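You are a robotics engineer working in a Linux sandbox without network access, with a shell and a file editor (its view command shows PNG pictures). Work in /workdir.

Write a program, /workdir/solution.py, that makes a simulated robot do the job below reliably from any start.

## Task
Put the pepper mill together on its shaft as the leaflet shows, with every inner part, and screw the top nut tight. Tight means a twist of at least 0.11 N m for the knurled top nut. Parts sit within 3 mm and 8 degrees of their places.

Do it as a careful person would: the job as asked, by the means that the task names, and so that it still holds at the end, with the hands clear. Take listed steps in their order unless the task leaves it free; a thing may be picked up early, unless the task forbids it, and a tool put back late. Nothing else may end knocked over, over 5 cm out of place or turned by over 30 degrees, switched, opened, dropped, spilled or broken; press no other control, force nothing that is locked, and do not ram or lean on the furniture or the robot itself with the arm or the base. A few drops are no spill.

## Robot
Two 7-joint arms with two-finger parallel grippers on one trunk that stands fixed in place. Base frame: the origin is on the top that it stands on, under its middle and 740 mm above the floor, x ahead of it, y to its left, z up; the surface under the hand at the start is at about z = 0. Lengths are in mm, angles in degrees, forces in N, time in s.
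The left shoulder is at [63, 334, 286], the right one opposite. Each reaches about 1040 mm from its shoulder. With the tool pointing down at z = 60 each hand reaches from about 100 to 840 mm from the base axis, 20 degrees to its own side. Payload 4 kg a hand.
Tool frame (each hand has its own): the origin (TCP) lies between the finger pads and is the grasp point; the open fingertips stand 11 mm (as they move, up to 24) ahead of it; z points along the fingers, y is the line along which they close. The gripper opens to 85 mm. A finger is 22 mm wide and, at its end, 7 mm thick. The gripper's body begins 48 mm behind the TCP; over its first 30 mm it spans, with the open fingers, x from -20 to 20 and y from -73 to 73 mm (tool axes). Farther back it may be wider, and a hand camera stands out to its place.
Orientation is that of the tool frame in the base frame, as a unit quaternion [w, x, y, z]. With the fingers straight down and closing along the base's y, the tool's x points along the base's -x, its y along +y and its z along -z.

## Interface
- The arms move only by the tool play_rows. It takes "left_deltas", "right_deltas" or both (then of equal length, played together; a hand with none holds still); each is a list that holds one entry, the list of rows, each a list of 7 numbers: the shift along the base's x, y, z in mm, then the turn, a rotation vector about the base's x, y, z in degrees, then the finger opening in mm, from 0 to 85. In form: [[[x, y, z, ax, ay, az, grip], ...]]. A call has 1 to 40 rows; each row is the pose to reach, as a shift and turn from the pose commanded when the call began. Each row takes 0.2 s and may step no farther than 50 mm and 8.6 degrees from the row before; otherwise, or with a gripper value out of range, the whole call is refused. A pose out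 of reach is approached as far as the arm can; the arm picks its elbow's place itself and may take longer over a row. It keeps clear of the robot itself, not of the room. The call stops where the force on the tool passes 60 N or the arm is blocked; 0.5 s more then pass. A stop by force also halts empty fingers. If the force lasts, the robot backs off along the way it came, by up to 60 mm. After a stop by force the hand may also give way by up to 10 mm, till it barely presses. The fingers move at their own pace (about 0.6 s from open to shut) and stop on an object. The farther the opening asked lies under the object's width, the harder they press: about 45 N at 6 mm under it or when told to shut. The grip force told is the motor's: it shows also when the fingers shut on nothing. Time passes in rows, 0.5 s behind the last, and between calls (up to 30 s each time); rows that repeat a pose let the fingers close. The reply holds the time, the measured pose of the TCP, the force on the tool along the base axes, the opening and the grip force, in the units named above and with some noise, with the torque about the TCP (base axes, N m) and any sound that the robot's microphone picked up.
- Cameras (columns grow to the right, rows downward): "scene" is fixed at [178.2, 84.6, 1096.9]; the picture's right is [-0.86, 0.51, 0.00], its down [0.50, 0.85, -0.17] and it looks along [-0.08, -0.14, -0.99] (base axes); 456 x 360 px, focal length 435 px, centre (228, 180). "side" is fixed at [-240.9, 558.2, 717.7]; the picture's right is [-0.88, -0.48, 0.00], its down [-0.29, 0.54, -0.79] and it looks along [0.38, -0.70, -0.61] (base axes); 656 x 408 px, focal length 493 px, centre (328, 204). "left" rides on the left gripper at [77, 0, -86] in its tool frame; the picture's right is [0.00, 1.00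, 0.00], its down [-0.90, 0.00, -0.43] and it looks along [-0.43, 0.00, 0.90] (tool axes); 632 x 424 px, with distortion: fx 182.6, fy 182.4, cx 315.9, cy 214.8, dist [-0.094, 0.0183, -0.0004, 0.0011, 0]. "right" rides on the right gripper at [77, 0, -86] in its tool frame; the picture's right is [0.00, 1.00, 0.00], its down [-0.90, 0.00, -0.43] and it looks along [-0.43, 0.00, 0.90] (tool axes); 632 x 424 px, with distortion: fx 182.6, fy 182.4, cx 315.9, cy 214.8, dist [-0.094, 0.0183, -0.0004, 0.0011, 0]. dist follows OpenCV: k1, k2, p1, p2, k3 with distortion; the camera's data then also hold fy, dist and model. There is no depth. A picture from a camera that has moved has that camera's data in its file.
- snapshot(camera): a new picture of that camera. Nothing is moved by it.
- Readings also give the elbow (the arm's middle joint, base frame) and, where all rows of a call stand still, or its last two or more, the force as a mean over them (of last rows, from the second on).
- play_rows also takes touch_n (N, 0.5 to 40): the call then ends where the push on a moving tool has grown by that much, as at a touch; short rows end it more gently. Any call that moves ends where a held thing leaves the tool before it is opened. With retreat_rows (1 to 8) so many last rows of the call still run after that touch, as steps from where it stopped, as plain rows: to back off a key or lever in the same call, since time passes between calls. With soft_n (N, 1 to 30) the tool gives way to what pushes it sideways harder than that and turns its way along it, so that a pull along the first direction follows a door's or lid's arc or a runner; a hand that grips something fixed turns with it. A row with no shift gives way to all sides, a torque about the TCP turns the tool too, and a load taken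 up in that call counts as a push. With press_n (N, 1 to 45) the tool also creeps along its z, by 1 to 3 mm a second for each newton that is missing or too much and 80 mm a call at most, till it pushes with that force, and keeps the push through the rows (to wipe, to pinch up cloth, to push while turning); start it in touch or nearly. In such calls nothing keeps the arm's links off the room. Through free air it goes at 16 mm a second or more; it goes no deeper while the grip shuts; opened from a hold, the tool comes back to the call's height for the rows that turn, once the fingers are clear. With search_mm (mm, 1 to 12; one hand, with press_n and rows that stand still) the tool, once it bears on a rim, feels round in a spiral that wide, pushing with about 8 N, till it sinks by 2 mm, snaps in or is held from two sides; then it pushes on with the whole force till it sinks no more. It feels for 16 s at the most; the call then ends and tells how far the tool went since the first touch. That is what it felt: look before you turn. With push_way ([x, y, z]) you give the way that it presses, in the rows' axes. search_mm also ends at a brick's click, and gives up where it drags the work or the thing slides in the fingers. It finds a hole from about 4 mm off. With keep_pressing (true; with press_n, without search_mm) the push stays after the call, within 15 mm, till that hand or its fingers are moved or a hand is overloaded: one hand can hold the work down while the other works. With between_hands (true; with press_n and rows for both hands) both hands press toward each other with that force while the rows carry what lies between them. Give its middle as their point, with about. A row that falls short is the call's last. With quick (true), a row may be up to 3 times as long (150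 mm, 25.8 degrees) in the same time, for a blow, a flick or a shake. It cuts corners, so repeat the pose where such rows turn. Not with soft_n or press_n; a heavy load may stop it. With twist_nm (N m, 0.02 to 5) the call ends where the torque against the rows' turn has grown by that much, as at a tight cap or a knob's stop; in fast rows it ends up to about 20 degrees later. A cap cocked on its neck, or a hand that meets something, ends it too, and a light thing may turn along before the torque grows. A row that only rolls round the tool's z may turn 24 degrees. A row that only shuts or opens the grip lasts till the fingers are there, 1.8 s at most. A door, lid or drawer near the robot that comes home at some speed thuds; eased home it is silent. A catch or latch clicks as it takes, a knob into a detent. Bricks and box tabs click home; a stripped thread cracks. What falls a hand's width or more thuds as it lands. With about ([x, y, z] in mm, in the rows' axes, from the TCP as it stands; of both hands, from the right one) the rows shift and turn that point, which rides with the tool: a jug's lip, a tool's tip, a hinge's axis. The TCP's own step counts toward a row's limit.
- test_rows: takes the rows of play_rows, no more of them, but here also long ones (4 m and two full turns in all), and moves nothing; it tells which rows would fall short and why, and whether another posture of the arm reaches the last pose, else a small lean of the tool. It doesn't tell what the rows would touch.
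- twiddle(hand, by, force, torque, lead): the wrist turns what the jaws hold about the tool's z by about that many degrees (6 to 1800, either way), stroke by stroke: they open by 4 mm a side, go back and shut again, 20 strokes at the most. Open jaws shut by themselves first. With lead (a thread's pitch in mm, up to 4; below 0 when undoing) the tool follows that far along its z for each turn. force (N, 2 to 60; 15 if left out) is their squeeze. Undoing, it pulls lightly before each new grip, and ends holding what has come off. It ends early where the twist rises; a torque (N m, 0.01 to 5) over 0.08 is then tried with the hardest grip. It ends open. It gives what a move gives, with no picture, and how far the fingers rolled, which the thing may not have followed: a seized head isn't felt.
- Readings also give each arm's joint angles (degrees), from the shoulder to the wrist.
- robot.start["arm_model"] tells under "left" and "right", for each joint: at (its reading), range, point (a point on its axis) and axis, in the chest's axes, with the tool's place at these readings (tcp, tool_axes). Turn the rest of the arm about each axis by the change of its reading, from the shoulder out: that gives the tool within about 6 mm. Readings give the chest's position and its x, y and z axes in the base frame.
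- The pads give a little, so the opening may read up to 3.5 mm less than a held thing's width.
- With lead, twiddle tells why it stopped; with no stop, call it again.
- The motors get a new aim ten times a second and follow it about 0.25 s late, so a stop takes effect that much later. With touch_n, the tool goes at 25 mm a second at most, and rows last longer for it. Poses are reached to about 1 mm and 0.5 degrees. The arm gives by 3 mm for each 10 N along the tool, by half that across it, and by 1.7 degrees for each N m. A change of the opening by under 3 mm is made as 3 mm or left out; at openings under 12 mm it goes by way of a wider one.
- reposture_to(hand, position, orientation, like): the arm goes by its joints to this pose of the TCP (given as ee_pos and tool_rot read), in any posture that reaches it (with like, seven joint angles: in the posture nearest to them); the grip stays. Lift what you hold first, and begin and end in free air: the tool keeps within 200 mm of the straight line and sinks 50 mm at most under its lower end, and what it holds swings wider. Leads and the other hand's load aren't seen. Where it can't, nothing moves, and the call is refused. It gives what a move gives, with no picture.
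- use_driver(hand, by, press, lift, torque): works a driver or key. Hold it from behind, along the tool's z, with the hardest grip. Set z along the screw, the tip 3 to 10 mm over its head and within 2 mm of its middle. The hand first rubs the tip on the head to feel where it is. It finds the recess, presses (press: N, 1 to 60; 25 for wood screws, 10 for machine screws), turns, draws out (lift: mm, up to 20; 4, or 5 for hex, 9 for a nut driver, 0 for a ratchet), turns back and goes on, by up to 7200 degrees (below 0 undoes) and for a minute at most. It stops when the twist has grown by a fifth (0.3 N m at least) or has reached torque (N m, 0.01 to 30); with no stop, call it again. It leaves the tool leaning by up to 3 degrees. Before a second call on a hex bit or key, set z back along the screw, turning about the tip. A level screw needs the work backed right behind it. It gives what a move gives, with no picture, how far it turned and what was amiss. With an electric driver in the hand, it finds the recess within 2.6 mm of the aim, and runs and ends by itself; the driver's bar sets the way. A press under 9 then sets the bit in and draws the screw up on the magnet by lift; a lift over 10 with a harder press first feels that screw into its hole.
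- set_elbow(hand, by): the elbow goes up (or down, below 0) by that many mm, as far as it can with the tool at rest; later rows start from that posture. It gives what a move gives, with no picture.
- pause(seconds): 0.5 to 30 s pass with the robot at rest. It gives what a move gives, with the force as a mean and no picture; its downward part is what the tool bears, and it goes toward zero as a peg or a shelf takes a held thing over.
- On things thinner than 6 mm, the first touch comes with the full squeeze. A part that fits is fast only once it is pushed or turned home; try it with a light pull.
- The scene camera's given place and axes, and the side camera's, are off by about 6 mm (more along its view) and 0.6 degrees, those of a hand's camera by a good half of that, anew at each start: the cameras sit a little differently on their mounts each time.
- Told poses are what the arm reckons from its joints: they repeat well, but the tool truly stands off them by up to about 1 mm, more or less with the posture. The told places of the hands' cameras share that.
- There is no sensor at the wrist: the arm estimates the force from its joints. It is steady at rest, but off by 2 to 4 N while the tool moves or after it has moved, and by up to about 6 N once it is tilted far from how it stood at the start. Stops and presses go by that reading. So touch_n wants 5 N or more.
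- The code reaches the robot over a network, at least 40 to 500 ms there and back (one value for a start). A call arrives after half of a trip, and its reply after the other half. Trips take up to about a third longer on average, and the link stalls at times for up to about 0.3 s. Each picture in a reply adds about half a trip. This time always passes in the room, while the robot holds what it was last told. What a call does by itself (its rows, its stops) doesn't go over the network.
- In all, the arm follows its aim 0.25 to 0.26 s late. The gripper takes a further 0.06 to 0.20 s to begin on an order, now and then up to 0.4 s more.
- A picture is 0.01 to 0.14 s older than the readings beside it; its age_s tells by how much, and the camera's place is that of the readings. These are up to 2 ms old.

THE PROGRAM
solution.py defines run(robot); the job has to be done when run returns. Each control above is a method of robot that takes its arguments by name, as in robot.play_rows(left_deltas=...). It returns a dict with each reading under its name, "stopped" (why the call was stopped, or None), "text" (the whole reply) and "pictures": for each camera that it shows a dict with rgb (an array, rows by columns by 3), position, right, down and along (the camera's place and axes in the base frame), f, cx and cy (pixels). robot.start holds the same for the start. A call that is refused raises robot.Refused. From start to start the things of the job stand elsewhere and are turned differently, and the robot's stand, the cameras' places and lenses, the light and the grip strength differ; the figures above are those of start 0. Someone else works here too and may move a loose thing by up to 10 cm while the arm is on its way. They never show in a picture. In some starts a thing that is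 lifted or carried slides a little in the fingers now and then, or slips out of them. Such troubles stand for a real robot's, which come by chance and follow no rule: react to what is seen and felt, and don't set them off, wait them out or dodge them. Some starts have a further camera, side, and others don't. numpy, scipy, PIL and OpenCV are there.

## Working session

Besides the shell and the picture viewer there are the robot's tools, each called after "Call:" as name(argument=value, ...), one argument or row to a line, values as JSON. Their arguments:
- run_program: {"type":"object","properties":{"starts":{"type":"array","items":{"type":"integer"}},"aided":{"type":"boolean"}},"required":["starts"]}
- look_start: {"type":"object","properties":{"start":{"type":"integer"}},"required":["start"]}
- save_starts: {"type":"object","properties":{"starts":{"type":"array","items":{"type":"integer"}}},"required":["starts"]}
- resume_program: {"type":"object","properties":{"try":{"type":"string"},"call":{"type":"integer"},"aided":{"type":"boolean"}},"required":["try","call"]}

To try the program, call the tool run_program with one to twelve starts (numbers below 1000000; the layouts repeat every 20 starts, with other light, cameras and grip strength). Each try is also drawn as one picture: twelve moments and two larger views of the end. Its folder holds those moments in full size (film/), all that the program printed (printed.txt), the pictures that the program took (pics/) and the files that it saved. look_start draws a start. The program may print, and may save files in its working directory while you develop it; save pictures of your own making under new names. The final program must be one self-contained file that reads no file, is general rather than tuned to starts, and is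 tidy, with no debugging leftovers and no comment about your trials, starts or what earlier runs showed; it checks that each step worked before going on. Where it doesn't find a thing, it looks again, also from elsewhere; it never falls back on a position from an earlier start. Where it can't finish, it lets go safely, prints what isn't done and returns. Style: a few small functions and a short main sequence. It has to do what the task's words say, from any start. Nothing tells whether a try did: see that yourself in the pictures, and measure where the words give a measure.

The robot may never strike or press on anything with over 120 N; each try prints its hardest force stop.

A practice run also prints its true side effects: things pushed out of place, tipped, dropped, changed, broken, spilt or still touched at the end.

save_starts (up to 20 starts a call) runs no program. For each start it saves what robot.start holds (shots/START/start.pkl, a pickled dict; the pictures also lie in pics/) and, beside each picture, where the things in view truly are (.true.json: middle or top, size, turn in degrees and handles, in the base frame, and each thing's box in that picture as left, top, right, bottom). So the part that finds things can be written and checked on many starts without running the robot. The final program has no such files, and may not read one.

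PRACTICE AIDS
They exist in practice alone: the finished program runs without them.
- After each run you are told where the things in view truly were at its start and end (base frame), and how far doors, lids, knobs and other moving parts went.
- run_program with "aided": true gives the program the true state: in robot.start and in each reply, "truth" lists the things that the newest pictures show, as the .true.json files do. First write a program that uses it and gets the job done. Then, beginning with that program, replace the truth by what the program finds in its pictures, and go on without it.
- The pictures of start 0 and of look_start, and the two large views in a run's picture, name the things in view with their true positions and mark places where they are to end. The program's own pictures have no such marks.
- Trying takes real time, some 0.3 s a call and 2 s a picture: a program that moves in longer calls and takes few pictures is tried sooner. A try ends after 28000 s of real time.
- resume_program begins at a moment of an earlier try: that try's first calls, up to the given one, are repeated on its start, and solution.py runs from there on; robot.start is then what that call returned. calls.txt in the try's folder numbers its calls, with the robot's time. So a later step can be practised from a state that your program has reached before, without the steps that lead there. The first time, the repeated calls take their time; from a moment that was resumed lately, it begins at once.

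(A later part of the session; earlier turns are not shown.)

View /workdir/runs/021_start23/film.png

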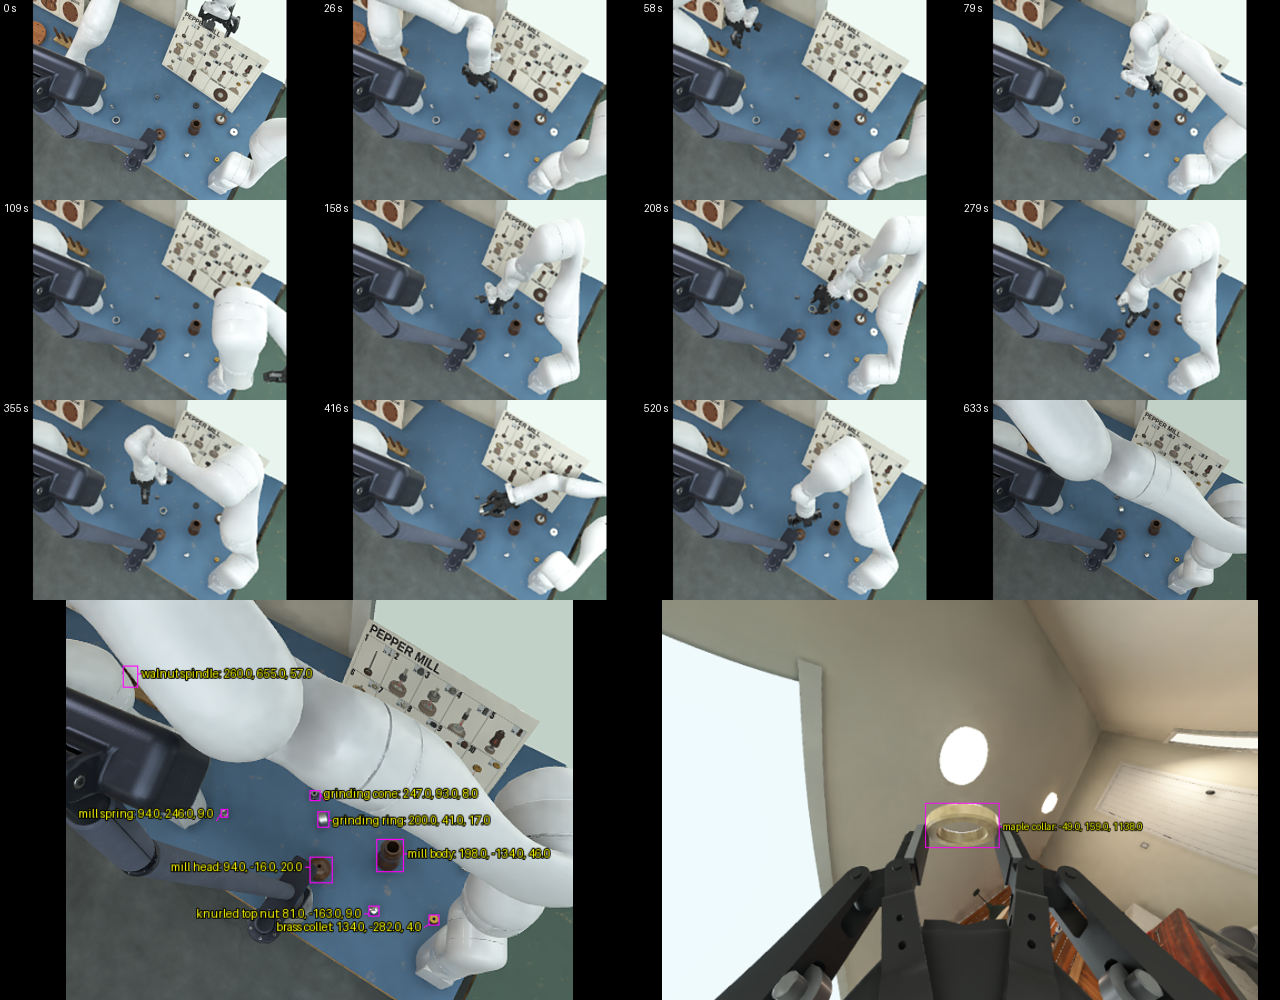

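```bash
cd /workdir; wc -l src/*; cat bx.sh; cat src/a_head* src/b_parts* src/c_motion*
```

```text
   38 src/a_head.py
   96 src/b_parts.py
  298 src/c_motion.py
   90 src/d_cell.py
  199 src/e_eyes.py
  134 src/f_plans.py
  193 src/g_finding.py
  290 src/h_skills.py
 1338 total
cat src/a_head.py src/b_parts.py src/c_motion.py src/d_cell.py src/e_eyes.py src/f_plans.py src/g_finding.py $(ls src/h_*.py 2>/dev/null) "$@" > solution.py; python3 -c "import ast;ast.parse(open('solution.py').read())"
"""Puts the pepper mill together on its shaft and screws the top nut tight.

Lengths are in mm and angles in degrees, in the robot's base frame.
"""
from collections import Counter, namedtuple
from contextlib import suppress
from functools import lru_cache
from itertools import product

import cv2
import numpy as np
from scipy.optimize import least_squares, linear_sum_assignment
from scipy.spatial.transform import Rotation

UP = np.array([0.0, 0.0, 1.0])
FLAT = np.array([1.0, 1.0, 0.0])
YAWS = np.arange(0.0, 360.0, 15.0)
CAMERA = np.array([77.0, 0.0, -86.0])
TRAVEL_Z = 215.0
SHAFT_TOP = 159.0
SQUARE_TOP = 138.0
LOWEST_OVER_SHAFT = 114.0
STROKE = 150
GRAIN = 3.0
EASY = 35.0
FAIR, GOOD, SURE = 0.3, 1.0, 1.7
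GRID_STEP = 3.0
GRID = np.stack(np.meshgrid(np.arange(-450, 600, GRID_STEP), np.arange(-540, 541, GRID_STEP), 0.0, indexing="ij"), -1)[:, :, 0]


class Trouble(Exception):
    """A step did not work."""


class Refusal(Trouble):
    """The robot would not do a call."""


# ---------------------------------------------------------------- the parts

# Warmth, greenness and brightness of each finish, as logarithms against the table's: facing sideways, then up.
WALNUT, MAPLE, NYLON, BLACK, BRASS, STEEL, IRON, WIRE, HOLE = range(9)
FINISHES = np.float32([
    [[0.72, -0.08, -0.80], [0.78, -0.07, -0.32]],
    [[0.64, 0.01, 0.00], [0.71, 0.02, 0.50]],
    [[0.42, -0.03, 0.15], [0.48, -0.03, 0.65]],
    [[0.15, -0.02, -0.70], [0.39, -0.04, -0.42]],
    [[0.95, 0.13, -0.35], [1.08, 0.13, 0.22]],
    [[0.16, -0.01, -0.25], [0.45, -0.03, 0.35]],
    [[0.18, -0.03, -0.42], [0.39, -0.04, 0.10]],
    [[0.33, -0.02, 0.00], [0.35, -0.02, 0.10]],
    [[0.40, -0.03, -0.45], [0.40, -0.03, -0.45]]])
SPREAD = np.float32([0.13, 0.04, 0.3])
EVENNESS = np.float32([0.6, 1, 1, 1, 0.25, 1, 1, 1, 0.5])


class Place(namedtuple("Place", "origin turn")):
    """A frame: the middle of a part's bottom with z along its axis, or a tool's."""

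    def __matmul__(self, inner):
        return Place(self.at(inner.origin), self.turn * inner.turn)

    def at(self, points):
        return self.origin + self.turn.apply(points)

    def inverse(self):
        return Place(-self.turn.inv().apply(self.origin), self.turn.inv())

    def shifted(self, shift):
        return Place(self.origin + shift, self.turn)

    @property
    def tilt(self):
        return np.degrees(np.arccos(np.clip(self.turn.apply(UP)[2], -1, 1)))


class Part:
    """A turned part.

    Its seat is the height of its bottom in the mill, and its band (width, from, to) is where it is gripped.
    The corners of its outline are (radius, height), with a third number where the finish changes.
    It can lie at the given tilts. It may stand proud of its seat when it is let go; press is the finger opening
    and the force with which it is then pushed home.
    """

    def __init__(self, name, seat, band, outline, lying=(90,), square=False, proud=4, press=None):
        self.name, self.seat, self.band, self.lying = name, seat, band, lying
        self.square, self.proud, self.press = square, proud, press
        self.corners = np.array([corner[:2] for corner in outline], float)
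        self.sides = np.roll(self.corners, -1, 0) - self.corners
        self.finishes = np.array([[c[2] for c in outline[:k + 1] if len(c) > 2][-1] for k in range(len(outline))])
        self.width, (self.radius, self.height) = band[0], self.corners.max(0)
        self.ends = self.height, self.height / 2, self.height / 2
        self.cylinders = [(self.radius, 0.0, self.height)] if seat else [(self.radius, 0.0, 18.0), (4.0, 18.0, self.height)]
        self.spheres = np.array([(k * (r - GRAIN) * np.cos(a), k * (r - GRAIN) * np.sin(a), z, GRAIN) for r, low, high in self.cylinders
                                 for z in np.linspace(low + GRAIN, high - GRAIN, int((high - low) / 35) + 2)
                                 for k, a in [(0, 0)] + [(1, a) for a in np.linspace(0, 2 * np.pi, int(r / 2.5), False)]])

    def resting(self, xy, tilt=0.0, heading=0.0):
        """The place of the part on the table with its middle over xy and its top tilted toward heading."""
        turn = Rotation.from_euler("ZY", [heading, tilt], degrees=True)
        height = (self.corners @ [abs(np.sin(np.radians(tilt))), -np.cos(np.radians(tilt))]).max()
        return Place(np.r_[xy[:2], height] - turn.apply(UP) * FLAT * self.height / 2, turn)

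    def middle(self, place):
        return place.at(self.height / 2 * UP)


FOOT, CONE, RING, SPRING, BODY, COLLAR, BUSH, DISC, HEAD, COLLET, NUT = PARTS = [
    Part("foot", 0, (6, 112, 134), lying=(100,), outline=[
        (0, 0, WALNUT), (27, 0), (27, 14), (25.5, 18), (17.5, 18), (17.5, 10, STEEL), (3.4, 10), (3.4, 138), (2.8, 159), (0, 159)]),
    Part("grinding cone", 10, (22, 1.5, 7), lying=(98,), square=True, outline=[
        (4, 0, IRON), (11, 0), (10, 8), (8, 16), (4, 16, HOLE)]),
    Part("grinding ring", 10, (33, 7, 18), outline=[
        (12.5, 0, STEEL), (16.5, 0), (16.5, 18), (12, 18, HOLE)]),
    Part("spring", 26, (13, 7, 18), outline=[
        (4.5, 0, WIRE), (6.5, 0), (6.5, 18), (4.5, 18, HOLE)]),
    Part("body", 18, (33, 79, 92), lying=(92,), press=(22, 15), outline=[
        (17, 0, WALNUT), (26, 0), (26, 10), (20, 50), (24, 76), (16.5, 76), (16.5, 92), (13, 92), (13, 20), (17, 20)]),
    Part("collar", 94, (51, 1.5, 10), press=(39, 15), outline=[
        (17, 0, MAPLE), (25.5, 0), (25.5, 10), (17, 10)]),
    Part("guide bush", 101.5, (32, 10, 17), lying=(68, 90), proud=8, press=(14, 45), outline=[
        (5, 0, NYLON), (12.5, 0), (12.5, 8.5), (16, 8.5), (16, 17), (4.5, 17, HOLE)]),
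    Part("drive disc", 118, (30, 1.5, 9), square=True, press=(14, 15), outline=[
        (4, 0, BLACK), (15, 0), (15, 9), (4, 9, HOLE)]),
    Part("head", 104, (52, 10, 24), lying=(82, 130), press=(14, 15), outline=[
        (17.5, 0, WALNUT), (23, 0), (23, 6), (26, 19), (22, 32), (12, 39), (4.5, 40), (4.5, 26), (17.5, 26)]),
    Part("collet", 144, (21, 1.5, 8), press=(12, 15), outline=[
        (4, 0, BRASS), (10.5, 0), (10.5, 4), (9.2, 8), (3.5, 8)]),
    Part("top nut", 152, (21, 2, 10), proud=9, press=(0, 0), outline=[
        (3, 0, STEEL), (10.5, 0), (10.5, 13), (6.5, 17), (0, 18), (0, 12, HOLE), (3, 12)]),
]


# ---------------------------------------------------------------- geometry and clearance

POST = [(0, 0, 52, 0, 38), (0, 0, 36, 0, 80), (0, 0, 16, 0, 800), (-75, 0, 32, 78, 118),
        (-35, 0, 30, 78, 100), (30, 0, 29, 78, 100), (60, 13, 18, 78, 100), (60, -13, 18, 78, 100)]


def attitude(yaw, lean=0.0):
    """The tool pointing down, turned by yaw; with a lean above 0 its camera is on the upper side."""
    angles = np.stack(np.broadcast_arrays(yaw, np.add(lean, 180.0)), axis=-1)
    return Rotation.from_euler("ZY", angles, degrees=True)


def fingertip(opening):
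    """How far the fingertips stand ahead of the TCP."""
    return 24.0 - 0.9 * (57.0 - np.sqrt(57.0 ** 2 - (opening / 2 - 4.7) ** 2))


def hand_spheres(opening):
    """Spheres (x, y, z, radius; tool frame) that cover the gripper, its cameras and the wrist."""
    y, tip = opening / 2, fingertip(opening)
    half = [(x, y + 3.5, tip - back, 3.5) for x in (-7.5, 0, 7.5) for back in (3.5, 12)]
    half += [(x, *rest) for x in (-6, 6) for rest in (
        (y + 6, tip - 24, 6), (y + 15, tip - 42, 13), (0.6 * y + 30, tip - 62, 13), (0.3 * y + 47, tip - 86, 13))]
    half += [(0, 20, -68, 20), (56, 24, -155, 27), (-44, 6, -94, 17), (80, 4, -95, 22)]
    axis = [(0, 0, z, r) for z, r in ((-112, 40), (-150, 42), (-190, 46), (-230, 48), (-270, 48))]
    return np.array(half + [(x, -y, z, r) for x, y, z, r in half] + axis)


def cylinder_gaps(points, cylinders):
    """Distances from points to the nearest of some upright cylinders (x, y, radius, bottom, top)."""
    x, y, radius, bottom, top = np.array(cylinders, np.float32).T
    p = points[..., None].astype(np.float32)
    out = np.hypot(p[..., 0, :] - x, p[..., 1, :] - y) - radius
    up = np.maximum(bottom - p[..., 2, :], p[..., 2, :] - top)
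    return (np.hypot(np.maximum(out, 0), np.maximum(up, 0)) + np.minimum(np.maximum(out, up), 0)).min(-1)


def spheres_over(cylinders):
    """Spheres (x, y, z, radius) that cover upright cylinders."""
    return np.array([(x, y, z, 1.1 * r + 1) for x, y, r, low, high in cylinders
                     for z in np.linspace(low, high, 2 * int((high - low) / r / 0.8) + 3)[1::2]]).reshape(-1, 4)


def room_gaps(points, leaflet):
    """Distances from points to the leaflet (the place of its front edge), the wall behind it and the neighbours' work."""
    x, y, z = np.moveaxis(points, -1, 0)
    neighbours = np.maximum(485 - np.abs(y), z - np.where(np.abs(y) > 560, 280, 115))
    if leaflet is None:
        return np.min([neighbours, z - 270, 510 - x], axis=0)
    back, side, _ = np.moveaxis((points - leaflet.origin) @ leaflet.turn.as_matrix(), -1, 0)
    wedge = np.max([0.5 * z - 0.866 * back, np.abs(side) - 210, z - 270], axis=0) - 3
    wall = abs(leaflet.origin[0]) + 210 - np.sign(leaflet.origin[0]) * x
    return np.min([neighbours, wedge, wall], axis=0)


class Chain:
    """An arm's kinematics, for many postures at once."""

    def __init__(self, model, chest):
        self.at, self.range = np.array(model["at"]), np.array(model["range"])
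        self.axis = np.array(model["axis"]) / np.linalg.norm(model["axis"], axis=1)[:, None]
        self.point, self.tcp = np.add(model["point"], chest), np.add(model["tcp"], chest)
        self.tool = Rotation.from_matrix(np.transpose(model["tool_axes"])).as_matrix()
        self.base = (*self.point[0, :2], 48, 0, 335)

    def forward(self, q):
        """TCPs, tool axes, joint points and joint axes of the postures q."""
        turn, shift, points, axes = np.tile(np.eye(3), (len(q), 1, 1)), 0.0, [], []
        for i in range(7):
            points.append(turn @ self.point[i] + shift)
            axes.append(turn @ self.axis[i])
            turn = turn @ Rotation.from_rotvec(np.outer(q[:, i] - self.at[i], self.axis[i]), degrees=True).as_matrix()
            shift = points[-1] - turn @ self.point[i]
        return turn @ self.tcp + shift, turn @ self.tool, np.stack(points, 1), np.stack(axes, 1)

    def solve(self, tcp, axes, q=None):
        """Postures with the elbow up (or near q) for these poses, and which of them get there."""
        fresh = q is None
        if fresh:
            x, y, _ = (tcp - 309 * axes[:, :, 2] - self.point[0]).T
            q = np.tile([0.0, 25, 0, 110, 0, 45, 0], (len(axes), 1))
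            q[:, 0] = np.degrees(np.arctan2(y, x)) * self.axis[0, 2]
        for _ in range(30 if fresh else 8):
            at, tool, points, joints = self.forward(q)
            miss = np.c_[(tcp - at) / 200, Rotation.from_matrix(axes @ tool.transpose(0, 2, 1)).as_rotvec()]
            jacobian = np.concatenate([np.cross(joints, at[:, None] - points) / 200, joints], 2)
            weighted = jacobian * np.array([1, 1, 0.05, 1, 1, 1, 3])[:, None]
            square = weighted.transpose(0, 2, 1) @ jacobian + 1e-3 * np.eye(6)
            step = np.degrees(weighted @ np.linalg.solve(square, miss[..., None]))[..., 0]
            q = q + step / np.maximum(1, np.abs(step).max(1) / 25)[:, None]
            q[:, 6] = (q[:, 6] + 180) % 360 - 180
            flip = fresh & (np.abs(q[:, 4]) > 50) & (np.abs(q[:, 4]) + np.abs(q[:, 6]) > 190)
            q[flip, 4:] = q[flip, 4:] * [1, -1, 1] - np.sign(q[flip, 4:]) * [180, 0, 180]
            q[:, :6] = np.clip(q[:, :6], self.range[:6, 0] + 3, self.range[:6, 1] - 3)
        return q, (np.linalg.norm(miss, axis=1) < 0.005) & (np.abs(q[:, 6]) < 160)

    def spheres(self, q, hand):
        """Centres and radii of spheres that cover the hand, the forearm and the upper arm."""
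        tcp, tool, points, _ = self.forward(q)
        links = [points[:, a] + k * (points[:, b] - points[:, a])
                 for a, b, ks in ((5, 3, np.arange(0, 1, 0.2)), (3, 1, np.arange(0, 0.9, 0.12))) for k in ks]
        centres = np.concatenate([tcp[:, None] + hand[:, :3] @ tool.transpose(0, 2, 1), np.stack(links, 1)], 1)
        return centres, np.r_[hand[:, 3], np.full(len(links), 52.0)]


# ---------------------------------------------------------------- an arm

# A way is a path of the TCP at one turn, with the postures at its ends. A load is a part, its place in the tool's
# frame, its width between the pads, and the way on which it is to be set down (None if it is to go on the shaft).
Way = namedtuple("Way", "score arm first last path turn")
Load = namedtuple("Load", "part place width way", defaults=[None])


def shape_of(opening, load=None):
    """Spheres that cover a hand and what it holds."""
    if load is None:
        return hand_spheres(opening)
    return np.vstack([hand_spheres(opening), np.c_[load.place.at(load.part.spheres[:, :3]), load.part.spheres[:, 3]]])


class Arm:
    """One arm with its gripper and camera."""

    def __init__(self, cell, name):
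        self.cell, self.name, self.side = cell, name, 1 if name == "left" else -1
        self.chain = Chain(cell.state["arm_model"][name], cell.state["chest position"])
        self.rest = self.chain.solve(np.array([[110.0, 630 * self.side, 420]]), attitude([90 * self.side]).as_matrix())[0][0]
        self.opening, self.load, self.mount = 85.0, None, np.zeros(6)
        self.waiting, self.parked, self.came = self.rest, False, None

    def read(self, what):
        return np.array(self.cell.state[f"{self.name}_{what}"], float)

    @property
    def tcp(self):
        return self.read("ee_pos")

    @property
    def turn(self):
        return Rotation.from_quat(np.roll(self.read("tool_rot"), -1))

    @property
    def tool(self):
        return Place(self.tcp, self.turn)

    @property
    def held(self):
        """The place of the load."""
        return self.tool @ self.load.place

    @property
    def other(self):
        return self.cell.arms[self is self.cell.arms[0]]

    def cylinders(self, q):
        """Upright cylinders that cover the arm in a posture."""
        centres, radii = self.chain.spheres(q[None], hand_spheres(self.opening))
        return [self.chain.base] + [(x, y, 0.9 * r, z - 0.7 * r, z + 0.7 * r) for (x, y, z), r in zip(centres[0], radii) if r > 12]

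    def clearance(self, q, shape, obstacles):
        """The least gap, for each posture, between the arm and all around it; only a load may touch the table."""
        centres, radii = self.chain.spheres(q, shape)
        table = centres[..., 2] + np.where((centres[..., 2] > radii) | (radii == GRAIN), 14, 0)
        gaps = np.min([cylinder_gaps(centres, obstacles), room_gaps(centres, self.cell.leaflet), table], axis=0)
        own = cylinder_gaps(centres[:, :len(shape)], [self.chain.base])
        return np.minimum((gaps - radii).min(1), (own - shape[:, 3]).min(1))

    def ways(self, paths, turns, shape, skip=(), cost=0.0):
        """Those tool paths (candidates, waypoints, 3) that the arm can follow at their turns, the best first."""
        obstacles = self.cell.obstacles(skip) + self.other.cylinders(self.other.waiting)
        alive, axes, gap = np.arange(len(paths)), turns.as_matrix(), np.full(len(paths), np.inf)
        first = q = None
        for k in range(paths.shape[1]):
            before = q
            q, reached = self.chain.solve(paths[alive, k], axes[alive], q)
            gap[alive] = np.minimum(gap[alive], self.clearance(q, shape, obstacles))
            keep = reached & (gap[alive] > 0) & (before is None or np.abs(q - before).max(1) < 45)
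            alive, first, q = alive[keep], (q if first is None else first)[keep], q[keep]
            if not len(alive):
                return []
        strain = np.maximum(np.abs(q[:, [3, 5, 6]]) - [135, 100, 130], 0).sum(1) + np.maximum(30 - q[:, 3], 0)
        effort = 0.01 * np.abs(first - self.read("joint angles")).max(1) + 2 * self.parked
        score = (cost + 150 / (gap + 1))[alive] + 0.3 * strain + effort
        return [Way(score[i], self, first[i], q[i], paths[alive[i]], turns[int(alive[i])]) for i in np.argsort(score)]

    def play(self, poses, **options):
        """Follows the poses (TCP, turn, opening); returns why the arm was stopped, or None."""
        for first in range(0, len(poses), 40):
            rows = [[*map(float, tcp - self.tcp), *map(float, (turn * self.turn.inv()).as_rotvec(degrees=True)), float(opening)]
                    for tcp, turn, opening in poses[first:first + 40]]
            self.opening = rows[-1][6]
            stopped = self.cell.call("play_rows", **{f"{self.name}_deltas": [rows]}, **options)
            if stopped:
                return stopped

    def reach(self, points=None, turn=None, opening=None, step=30.0, spin=7.0, hold=1, **options):
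        """Goes in straight lines through points, turning on the first; returns why it was stopped, or None."""
        points = np.vstack([self.tcp, self.tcp if points is None else points])
        swing = np.zeros(3) if turn is None else (turn * self.turn.inv()).as_rotvec()
        counts = np.linalg.norm(np.diff(points, axis=0), axis=1) // step + 1
        counts[0] = max(counts[0], np.degrees(np.linalg.norm(swing)) // spin + 1)
        tcps = [tcp for a, b, count in zip(points, points[1:], counts) for tcp in np.linspace(a, b, int(count) + 1)[1:]]
        return self.play([(tcp, Rotation.from_rotvec(min(k / counts[0], 1) * swing) * self.turn, self.opening if opening is None else opening)
                          for k, tcp in enumerate(tcps + hold * tcps[-1:], 1)], **options)

    def move(self, *pose, **options):
        """Like reach, where nothing should be in the way."""
        stopped = self.reach(*pose, **options)
        if stopped:
            raise Trouble(stopped)

    def settle(self, tcp, turn):
        """Moves to a pose nearby and trims what is left of the error."""
        for _ in range(4):
            self.move(tcp, turn, step=15.0, hold=2)
            if np.linalg.norm(self.tcp - tcp) < 0.4:
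                return

    def route(self, goal, shape):
        """Postures that lead clear of everything from the present one to goal."""
        ends = np.array([self.read("joint angles"), goal])
        obstacles = self.cell.obstacles() + self.other.cylinders(self.other.read("joint angles"))
        slack, floor = self.clearance(ends, shape, obstacles) - 2, self.chain.forward(ends)[0][:, 2].min() - 15

        def free(a, b):
            path = np.linspace(a, b, int(np.abs(b - a).max() / 2.5) + 2)
            need = np.minimum(20, (slack + 0.5 * np.abs(path[:, None] - ends).max(2)).min(1))
            return self.chain.forward(path)[0][:, 2].min() > floor and (self.clearance(path, shape, obstacles) >= need).all()

        if free(*ends):
            return ends
        random = np.random.default_rng(0)
        for spread in (0.3, 0.6, 1.0, 1.5):
            vias = ends[0] + random.uniform(-0.2, 1.2, (60, 1)).clip(0, 1) * (goal - ends[0])
            vias += spread * random.normal(size=(60, 7)) * [40, 20, 8, 25, 15, 25, 40]
            vias = np.clip(vias, self.chain.range[:, 0] + 5, self.chain.range[:, 1] - 5)
            vias = vias[self.clearance(vias, shape, obstacles) > 25]
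            routes = [np.array([ends[0], a, b, goal]) for a, b in product(
                [via for via in vias if free(ends[0], via)], [via for via in vias if free(via, goal)])]
            for route in sorted(routes, key=lambda route: np.linalg.norm(np.diff(route, axis=0), axis=1).sum())[:40]:
                if free(*route[1:3]):
                    return route
        raise Trouble(f"no free way for the {self.name} arm")

    def travel(self, goal, opening=None):
        """Takes the arm to the posture goal."""
        opening = self.opening if opening is None else opening
        route = self.route(goal, shape_of(max(opening, self.opening), self.load))
        tcps, tools, _, _ = self.chain.forward(np.vstack([np.linspace(a, b, 300) for a, b in zip(route, route[1:])]))
        turns = Rotation.from_matrix(tools)
        effort = np.cumsum(np.r_[0, np.maximum(np.linalg.norm(np.diff(tcps, axis=0), axis=1) / 36,
                                               (turns[1:] * turns[:-1].inv()).magnitude() / np.radians(6.5))])
        picks = np.searchsorted(effort, np.linspace(0, effort[-1], int(effort[-1]) + 2)[1:] - 1e-9)
        self.parked = False
        stopped = self.play([(tcps[i], turns[int(i)], opening) for i in [*picks, picks[-1], picks[-1]]])
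        if stopped:
            raise Trouble(stopped)
        short = np.linalg.norm(self.tcp - tcps[-1]) > 8
        if short or np.abs(self.read("joint angles") - goal)[[1, 3, 4, 5, 6]].max() > 15:
            with suppress(*[] if short else [Refusal]):
                self.cell.call("reposture_to", hand=self.name, position=tcps[-1].tolist(),
                               orientation=np.roll(turns[-1].as_quat(), 1).tolist(), like=goal.tolist())

    def park(self):
        """Takes the arm out to its own side."""
        if not self.parked:
            self.withdraw()
            self.travel(self.rest)
            self.parked = True

    def go(self, way, opening):
        """Takes the arm to the beginning of a way, with the other one parked; empty fingers open to opening."""
        self.withdraw()
        self.other.park()
        self.travel(way.first, None if self.load else opening)
        self.came = way.path, opening

    def let_go(self):
        """Opens the fingers as far as there is room for on the way by which they came."""
        self.load = None
        self.move(opening=self.came[1], hold=3)

    def withdraw(self):
        """Goes back up the way by which the hand came."""
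        if self.came:
            path, opening = self.came
            if not self.load and self.opening < opening:
                self.let_go()
            above = path[path[:, 2] > self.tcp[2] + 3][::-1]
            if len(above):
                aside = self.tcp - [np.interp(self.tcp[2], path[::-1, 2], column[::-1]) for column in path.T]
                self.move(above + aside * FLAT)
            self.came = None

    def look(self):
        return self.cell.look(self.name, self.mount)
```

```bash
cd /workdir; cat src/d_cell* src/e_eyes*
```

```text
# ---------------------------------------------------------------- the cell

class Cell:
    """The robot and what it knows of the table.

    The stack is the foot with the parts on its shaft; seated is the last of them that is known to be in its place.
    Dropped parts may lie any way up; trail is where one was last seen.
    """

    def __init__(self, robot):
        self.robot, self.state = robot, dict(robot.start)
        self.leaflet, self.places, self.stack, self.seated = None, {}, [FOOT], FOOT
        self.surveyed = self.tight = False
        self.dropped, self.trail = set(), np.array([200.0, 0.0, 0.0])
        self.arms = [Arm(self, "left"), Arm(self, "right")]

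    def call(self, control, **arguments):
        """Works a control of the robot and checks that no load was lost; returns why it was stopped, or None."""
        try:
            reply = getattr(self.robot, control)(**arguments)
        except self.robot.Refused as refusal:
            raise Refusal(f"{control} was refused: {refusal}") from refusal
        self.state.update(reply)
        stopped, arm = reply.get("stopped"), self.carrier
        if arm and arm.read("grip_width") < arm.load.width - 4.5:
            self.dropped.add(part := arm.load.part)
            self.trail, arm.load = arm.tcp * FLAT, None
            raise Trouble(f"the {part.name} slipped out of the fingers")
        if stopped and "left the tool" in stopped:
            raise Trouble(stopped)
        return stopped

    def look(self, camera, mount=np.zeros(6)):
        self.call("snapshot", camera=camera)
        blockers = [spheres_over(POST + [arm.chain.base for arm in self.arms])]
        for arm in self.arms:
            centres, radii = arm.chain.spheres(arm.read("joint angles")[None], hand_spheres(arm.read("grip_width")))
            blockers.append(np.c_[centres[0] + arm.tcp - arm.chain.forward(arm.read("joint angles")[None])[0], radii])
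        return View(self.state["pictures"][camera], np.vstack(blockers), mount)

    @property
    def carrier(self):
        """The arm that holds a part, or None."""
        return next((arm for arm in self.arms if arm.load), None)

    @property
    def carried(self):
        return self.group(self.carrier.load.part, self.carrier.held) if self.carrier else {}

    @property
    def missing(self):
        return [part for part in PARTS if part not in [*self.places, *self.carried, *self.stack[1:]]]

    @property
    def mill(self):
        return self.places[FOOT].origin

    def group(self, part, place):
        """A part at a place; the foot comes with all that is on its shaft."""
        return {each: Place(place.at(each.seat * UP), place.turn) for each in self.stack} if part is FOOT else {part: place}

    def put(self, part, place):
        self.places.update(self.group(part, place))

    def forget(self, part):
        self.trail = part.middle(self.places[part]) * FLAT
        for each in self.group(part, self.places[part]):
            del self.places[each]

    def stack_up(self, part):
        self.stack.append(part)
        self.put(FOOT, self.places[FOOT])

    def unstack(self):
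        self.dropped.add(part := self.stack.pop())
        self.forget(part)

    def obstacles(self, skip=()):
        """Upright cylinders that cover the camera post and the parts."""
        cylinders = list(POST)
        for part, place in self.places.items():
            for radius, low, high in () if part in skip else part.cylinders:
                cuts = np.linspace(low, high, 2 + int(place.tilt > 1) * int((high - low) / 25))
                for a, b in zip(place.at(np.outer(cuts[:-1], UP)), place.at(np.outer(cuts[1:], UP))):
                    rim = radius * np.sin(np.radians(place.tilt))
                    cylinders.append((*(a + b)[:2] / 2, np.hypot(radius, np.hypot(*(a - b)[:2]) / 2),
                                      min(a[2], b[2]) - rim, max(a[2], b[2]) + rim))
        return cylinders


# ---------------------------------------------------------------- seeing

def unit(vectors):
    return vectors / np.linalg.norm(vectors, axis=-1, keepdims=True)


def around(profile, angles):
    """Points or directions (radius, height), turned about the z axis."""
    return np.stack([profile[..., 0] * np.cos(angles), profile[..., 0] * np.sin(angles), profile[..., 1] + 0 * angles], -1)


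def first_hits(part, eye, rays):
    """How far along each ray the part is met; all in the part's frame."""
    (r0, z0), (b, a), (x, y, z) = part.corners.T, part.sides.T, rays.T[..., None]
    g, h = b * (eye[2] - z0) + a * r0, b * z
    dd, od, oo = x * x + y * y, eye[0] * x + eye[1] * y, eye[:2] @ eye[:2]
    root = np.sqrt(np.abs(a * a * (od * od - dd * oo) + dd * g * g - 2 * od * g * h + oo * h * h))
    t = (g * h - a * a * od - a * root) / (a * a * dd - h * h + 1e-12)
    r, z = np.hypot(eye[0] + t * x, eye[1] + t * y) - r0, eye[2] + t * z - z0
    on = (np.abs(r * a - z * b) < 0.01) & (np.abs((r * b + z * a) / (a * a + b * b) - 0.5) <= 0.5)
    return np.where(on, t, np.inf).min(1)


@lru_cache(None)
def patches_of(part):
    """Small patches that cover a part: their middles, their normals (as long as their areas) and finishes."""
    areas = 2 * np.pi * (part.corners[:, 0] + part.sides[:, 0] / 2) * np.linalg.norm(part.sides, axis=1)
    ends, k = np.r_[0, np.cumsum(areas)], np.arange(1000) + 0.5
    side, share = np.divmod(np.interp(k / len(k) * ends[-1], ends, np.arange(len(ends))), 1)
    side, angles = side.astype(int), k * np.pi * (3 - np.sqrt(5))
    normals = around(unit(part.sides)[side, ::-1] * [1, -1], angles) * ends[-1] / len(k)
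    return around(part.corners[side] + share[:, None] * part.sides[side], angles), normals, part.finishes[side]


def contours_of(part, eye):
    """Short pieces of a part's rims and of its outline as seen from eye: their middles and their spans."""
    way = unit(part.sides)
    sharp = ((way * np.roll(way, 1, 0)).sum(1) < 0.7) & (part.corners[:, 0] > 0)
    angles, rims = np.linspace(0, 2 * np.pi, 60, False), part.corners[sharp, None]
    points, spans = [around(rims, angles)], [around(rims * [angles[1], 0], angles + np.pi / 2)]
    for corner, side, (b, a) in zip(part.corners, part.sides, way):
        cos = (a * corner[0] + b * (eye[2] - corner[1])) / (a * np.hypot(*eye[:2]) + 1e-9)
        if a > 0 and abs(cos) < 1:
            count = int(np.linalg.norm(side) / 2.5) + 1
            angles = np.arctan2(eye[1], eye[0]) + np.arccos(cos) * np.array([[1], [-1]]) + np.zeros(count)
            points.append(around(corner + np.outer((np.arange(count) + 0.5) / count, side) + [0.05, 0], angles))
            spans.append(around(side / count, angles))
    return [np.vstack([piece.reshape(-1, 3) for piece in pieces]) for pieces in (points, spans)]


def misfit(differences):
    """How badly colours with these differences agree."""
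    return 0.5 * (differences * differences) @ SPREAD ** -2


def colours_against_table(rgb):
    """The warmth, greenness and brightness of each pixel against those of the bare table around it."""
    logs = np.log(rgb.astype(np.float32) + 10)
    blue = logs[..., 2] - logs[..., 0]
    colours = (logs - np.median(logs[blue >= np.percentile(blue, 80)], axis=0)) @ np.float32([[1, -0.5, 0], [0, 1, 1], [-1, -0.5, 0]])
    small, tint = cv2.resize(colours, None, fx=0.25, fy=0.25, interpolation=cv2.INTER_AREA), 0
    for _ in range(2):
        weight = np.exp(-2 * misfit(small - tint))[..., None]
        sums = cv2.GaussianBlur(np.dstack([small * weight, weight]), None, 6)
        tint = sums[..., :3] / (sums[..., 3:] + 0.04)
    return colours - cv2.resize(tint, logs.shape[1::-1])


class View:
    """A picture, its camera, and spheres that cover what of the robot may be in its way."""

    def __init__(self, picture, blockers, mount=np.zeros(6)):
        self.picture, self.blockers, self.image = picture, blockers, colours_against_table(picture["rgb"])
        self.aim(mount)

    def aim(self, mount):
        """Corrects the camera's given place by a shift and a turn along its own axes."""
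        axes = np.array([self.picture[name] for name in ("right", "down", "along")]).T
        self.eye = self.picture["position"] + axes @ mount[:3]
        self.axes = axes @ Rotation.from_rotvec(mount[3:], degrees=True).as_matrix()

    def pixels(self, points):
        x, y, z = np.moveaxis((points - self.eye) @ self.axes, -1, 0)
        x, y = x / np.maximum(z, 1), y / np.maximum(z, 1)
        k1, k2, p1, p2, k3 = self.picture.get("dist", np.zeros(5))
        r2 = np.minimum(x * x + y * y, 9)
        gain = 1 + r2 * (k1 + r2 * (k2 + r2 * k3)) + 2 * (p1 * y + p2 * x)
        f, fy = self.picture["f"], self.picture.get("fy", self.picture["f"])
        return np.stack([self.picture["cx"] + f * (x * gain + p2 * r2), self.picture["cy"] + fy * (y * gain + p1 * r2)], -1)

    def colours(self, points):
        """The colours at a table of points; not numbers outside of the picture."""
        if not points.size:
            return points
        return cv2.remap(self.image, np.float32(self.pixels(points)), None, cv2.INTER_LINEAR, borderValue=[np.nan] * 3)

    def rays(self, points):
        """Directions and distances from the camera to points."""
        far = np.linalg.norm(points - self.eye, axis=-1)
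        return (points - self.eye) / far[..., None], far

    def behind(self, points, spheres):
        """Which points lie behind one of the spheres."""
        (rays, far), (toward, near), radii = self.rays(points), self.rays(spheres[:, :3]), spheres[:, 3]
        cones = np.where(near > radii + 25, np.sqrt(np.abs(1 - (radii / near) ** 2)), 2)
        return ((rays @ toward.T > cones) & (far[:, None] > near - radii)).any(1)

    def shows(self, points, things=None):
        """Which points are in the picture, and hidden neither by the robot nor by the things."""
        size = np.array(self.image.shape[1::-1])
        shown = (np.abs(self.pixels(points) - size / 2) < size / 2 - 2).all(1)
        shown[shown] = ~self.behind(points[shown], self.blockers)
        for part, place in (things or {}).items():
            rays, far = self.rays(points[shown])
            shown[shown] = first_hits(part, place.inverse().at(self.eye), rays @ place.turn.as_matrix()) > far - 0.5
        return shown

    def shows_well(self, part, place):
        """Whether the camera looks down at most of a part's lower end."""
        points = place.at(part.spheres[part.spheres[:, 2] < 50, :3])
        return self.rays(place.origin)[0][2] < -0.6 and self.shows(points).mean() > 0.8


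class Sketch:
    """What a view should show of some things: shaded patches, pairs of points astride contours, and table around them."""

    def __init__(self, view, things, others, on_table):
        self.view, self.hiding = view, {**others, **things}
        self.add_patches(things)
        self.add_contours(things, on_table)
        self.size = self.areas.sum() + self.lengths.sum()

    def add_patches(self, things):
        rows = [(place.at(patches_of(part)[0]), place.turn.apply(patches_of(part)[1]), patches_of(part)[2])
                for part, place in things.items()]
        points, normals, finishes = map(np.concatenate, zip(*rows))
        rays, far = self.view.rays(points)
        areas = -(rays * normals).sum(1) * (self.view.picture["f"] / far) ** 2
        seen = areas > 0
        seen[seen] = self.view.shows(points[seen], self.hiding)
        rays, normals, shades = rays[seen], unit(normals[seen]), FINISHES[finishes[seen]]
        upward = np.clip(0.5 + rays[:, 2] - 2 * (rays * normals).sum(1) * normals[:, 2], 0, 1)
        self.points, self.areas, self.evenness = points[seen], areas[seen], EVENNESS[finishes[seen]]
        self.shades = shades[:, 0] + np.float32(upward[:, None]) * (shades[:, 1] - shades[:, 0])

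    def add_contours(self, things, on_table):
        view, rows = self.view, []
        for part, place in things.items():
            points, spans = contours_of(part, place.inverse().at(view.eye))
            rows.append((place.at(points), place.turn.apply(spans)))
        points, spans = map(np.concatenate, zip(*rows))
        seen = view.shows(points, self.hiding)
        points, (rays, far) = points[seen], view.rays(points[seen])
        across = np.cross(rays, spans[seen])
        pixel = unit(across) * far[:, None] / view.picture["f"]
        self.pairs = points + 0.7 * pixel, points - 0.7 * pixel
        self.lengths = np.linalg.norm(across, axis=1) * view.picture["f"] / far
        halo = np.vstack([points + 2.5 * pixel, points - 2.5 * pixel])
        bores, beyond = np.array([(*part.middle(place), 5.0) for part, place in things.items()]), 3 * halo - 2 * view.eye
        bare = view.shows(beyond, self.hiding) & ~view.behind(beyond, bores) & on_table
        self.halo, self.halo_areas = halo[bare], 3 * np.tile(self.lengths, 2)[bare]

    def scores(self, shifts):
        """How much better than bare table the things explain the picture, at each of the shifts."""
        faces, halo, inner, outer = (self.view.colours(points + shifts[:, None]) for points in (self.points, self.halo, *self.pairs))
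        terms = ((np.minimum(misfit(faces), 4) - np.minimum(misfit(faces - self.shades) * self.evenness, 6), self.areas),
                 (-np.clip(misfit(halo) - 1, 0, 3), self.halo_areas),
                 (10 * np.sqrt(np.linalg.norm(inner - outer, axis=-1)) - 3, self.lengths))
        return sum(np.nan_to_num(term) @ weights for term, weights in terms)


Match = namedtuple("Match", "shift score quality")


def match(views, things, reach, others=None, axes=np.eye(3)[:2], on_table=True):
    """The shift along axes, within about reach, at which the things fit the views best."""
    sketches = [Sketch(view, things, others or {}, on_table) for view in views]
    best, step, count = np.zeros(3), reach / 3, 3
    while step > reach / 60:
        shifts = best + step * np.array(list(product(range(-count, count + 1), repeat=len(axes)))) @ axes
        scores = sum(sketch.scores(shifts) for sketch in sketches)
        best, step, count = shifts[scores.argmax()], step / 2.5, 2
    return Match(best, scores.max(), scores.max() / (sum(sketch.size for sketch in sketches) + 20))


def floor_map(views, height=0, slack=0, known=()):
    """The views' vote on each point of GRID: -1 for bare table, 1 for something within slack that is not a known cylinder."""
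    points, votes, weights = (GRID + height * UP).reshape(-1, 3), 0.0, 1e-9
    for view in views:
        rays, far = view.rays(points)
        shown = rays[:, 2] < -0.55
        shown[shown] = view.shows(points[shown]) & ~view.behind(points[shown], spheres_over(known))
        weight = (shown * rays[:, 2] ** 4 * (view.picture["f"] / far) ** 2).reshape(GRID.shape[:2])
        stuff = (misfit(view.colours(GRID + height * UP)) > 2) & (weight > 0)
        near = cv2.distanceTransform(np.uint8(~stuff), cv2.DIST_L2, 5) * GRID_STEP <= slack
        votes, weights = votes + weight * (2 * near - 1), weights + weight
    return np.float32(votes / weights)
```

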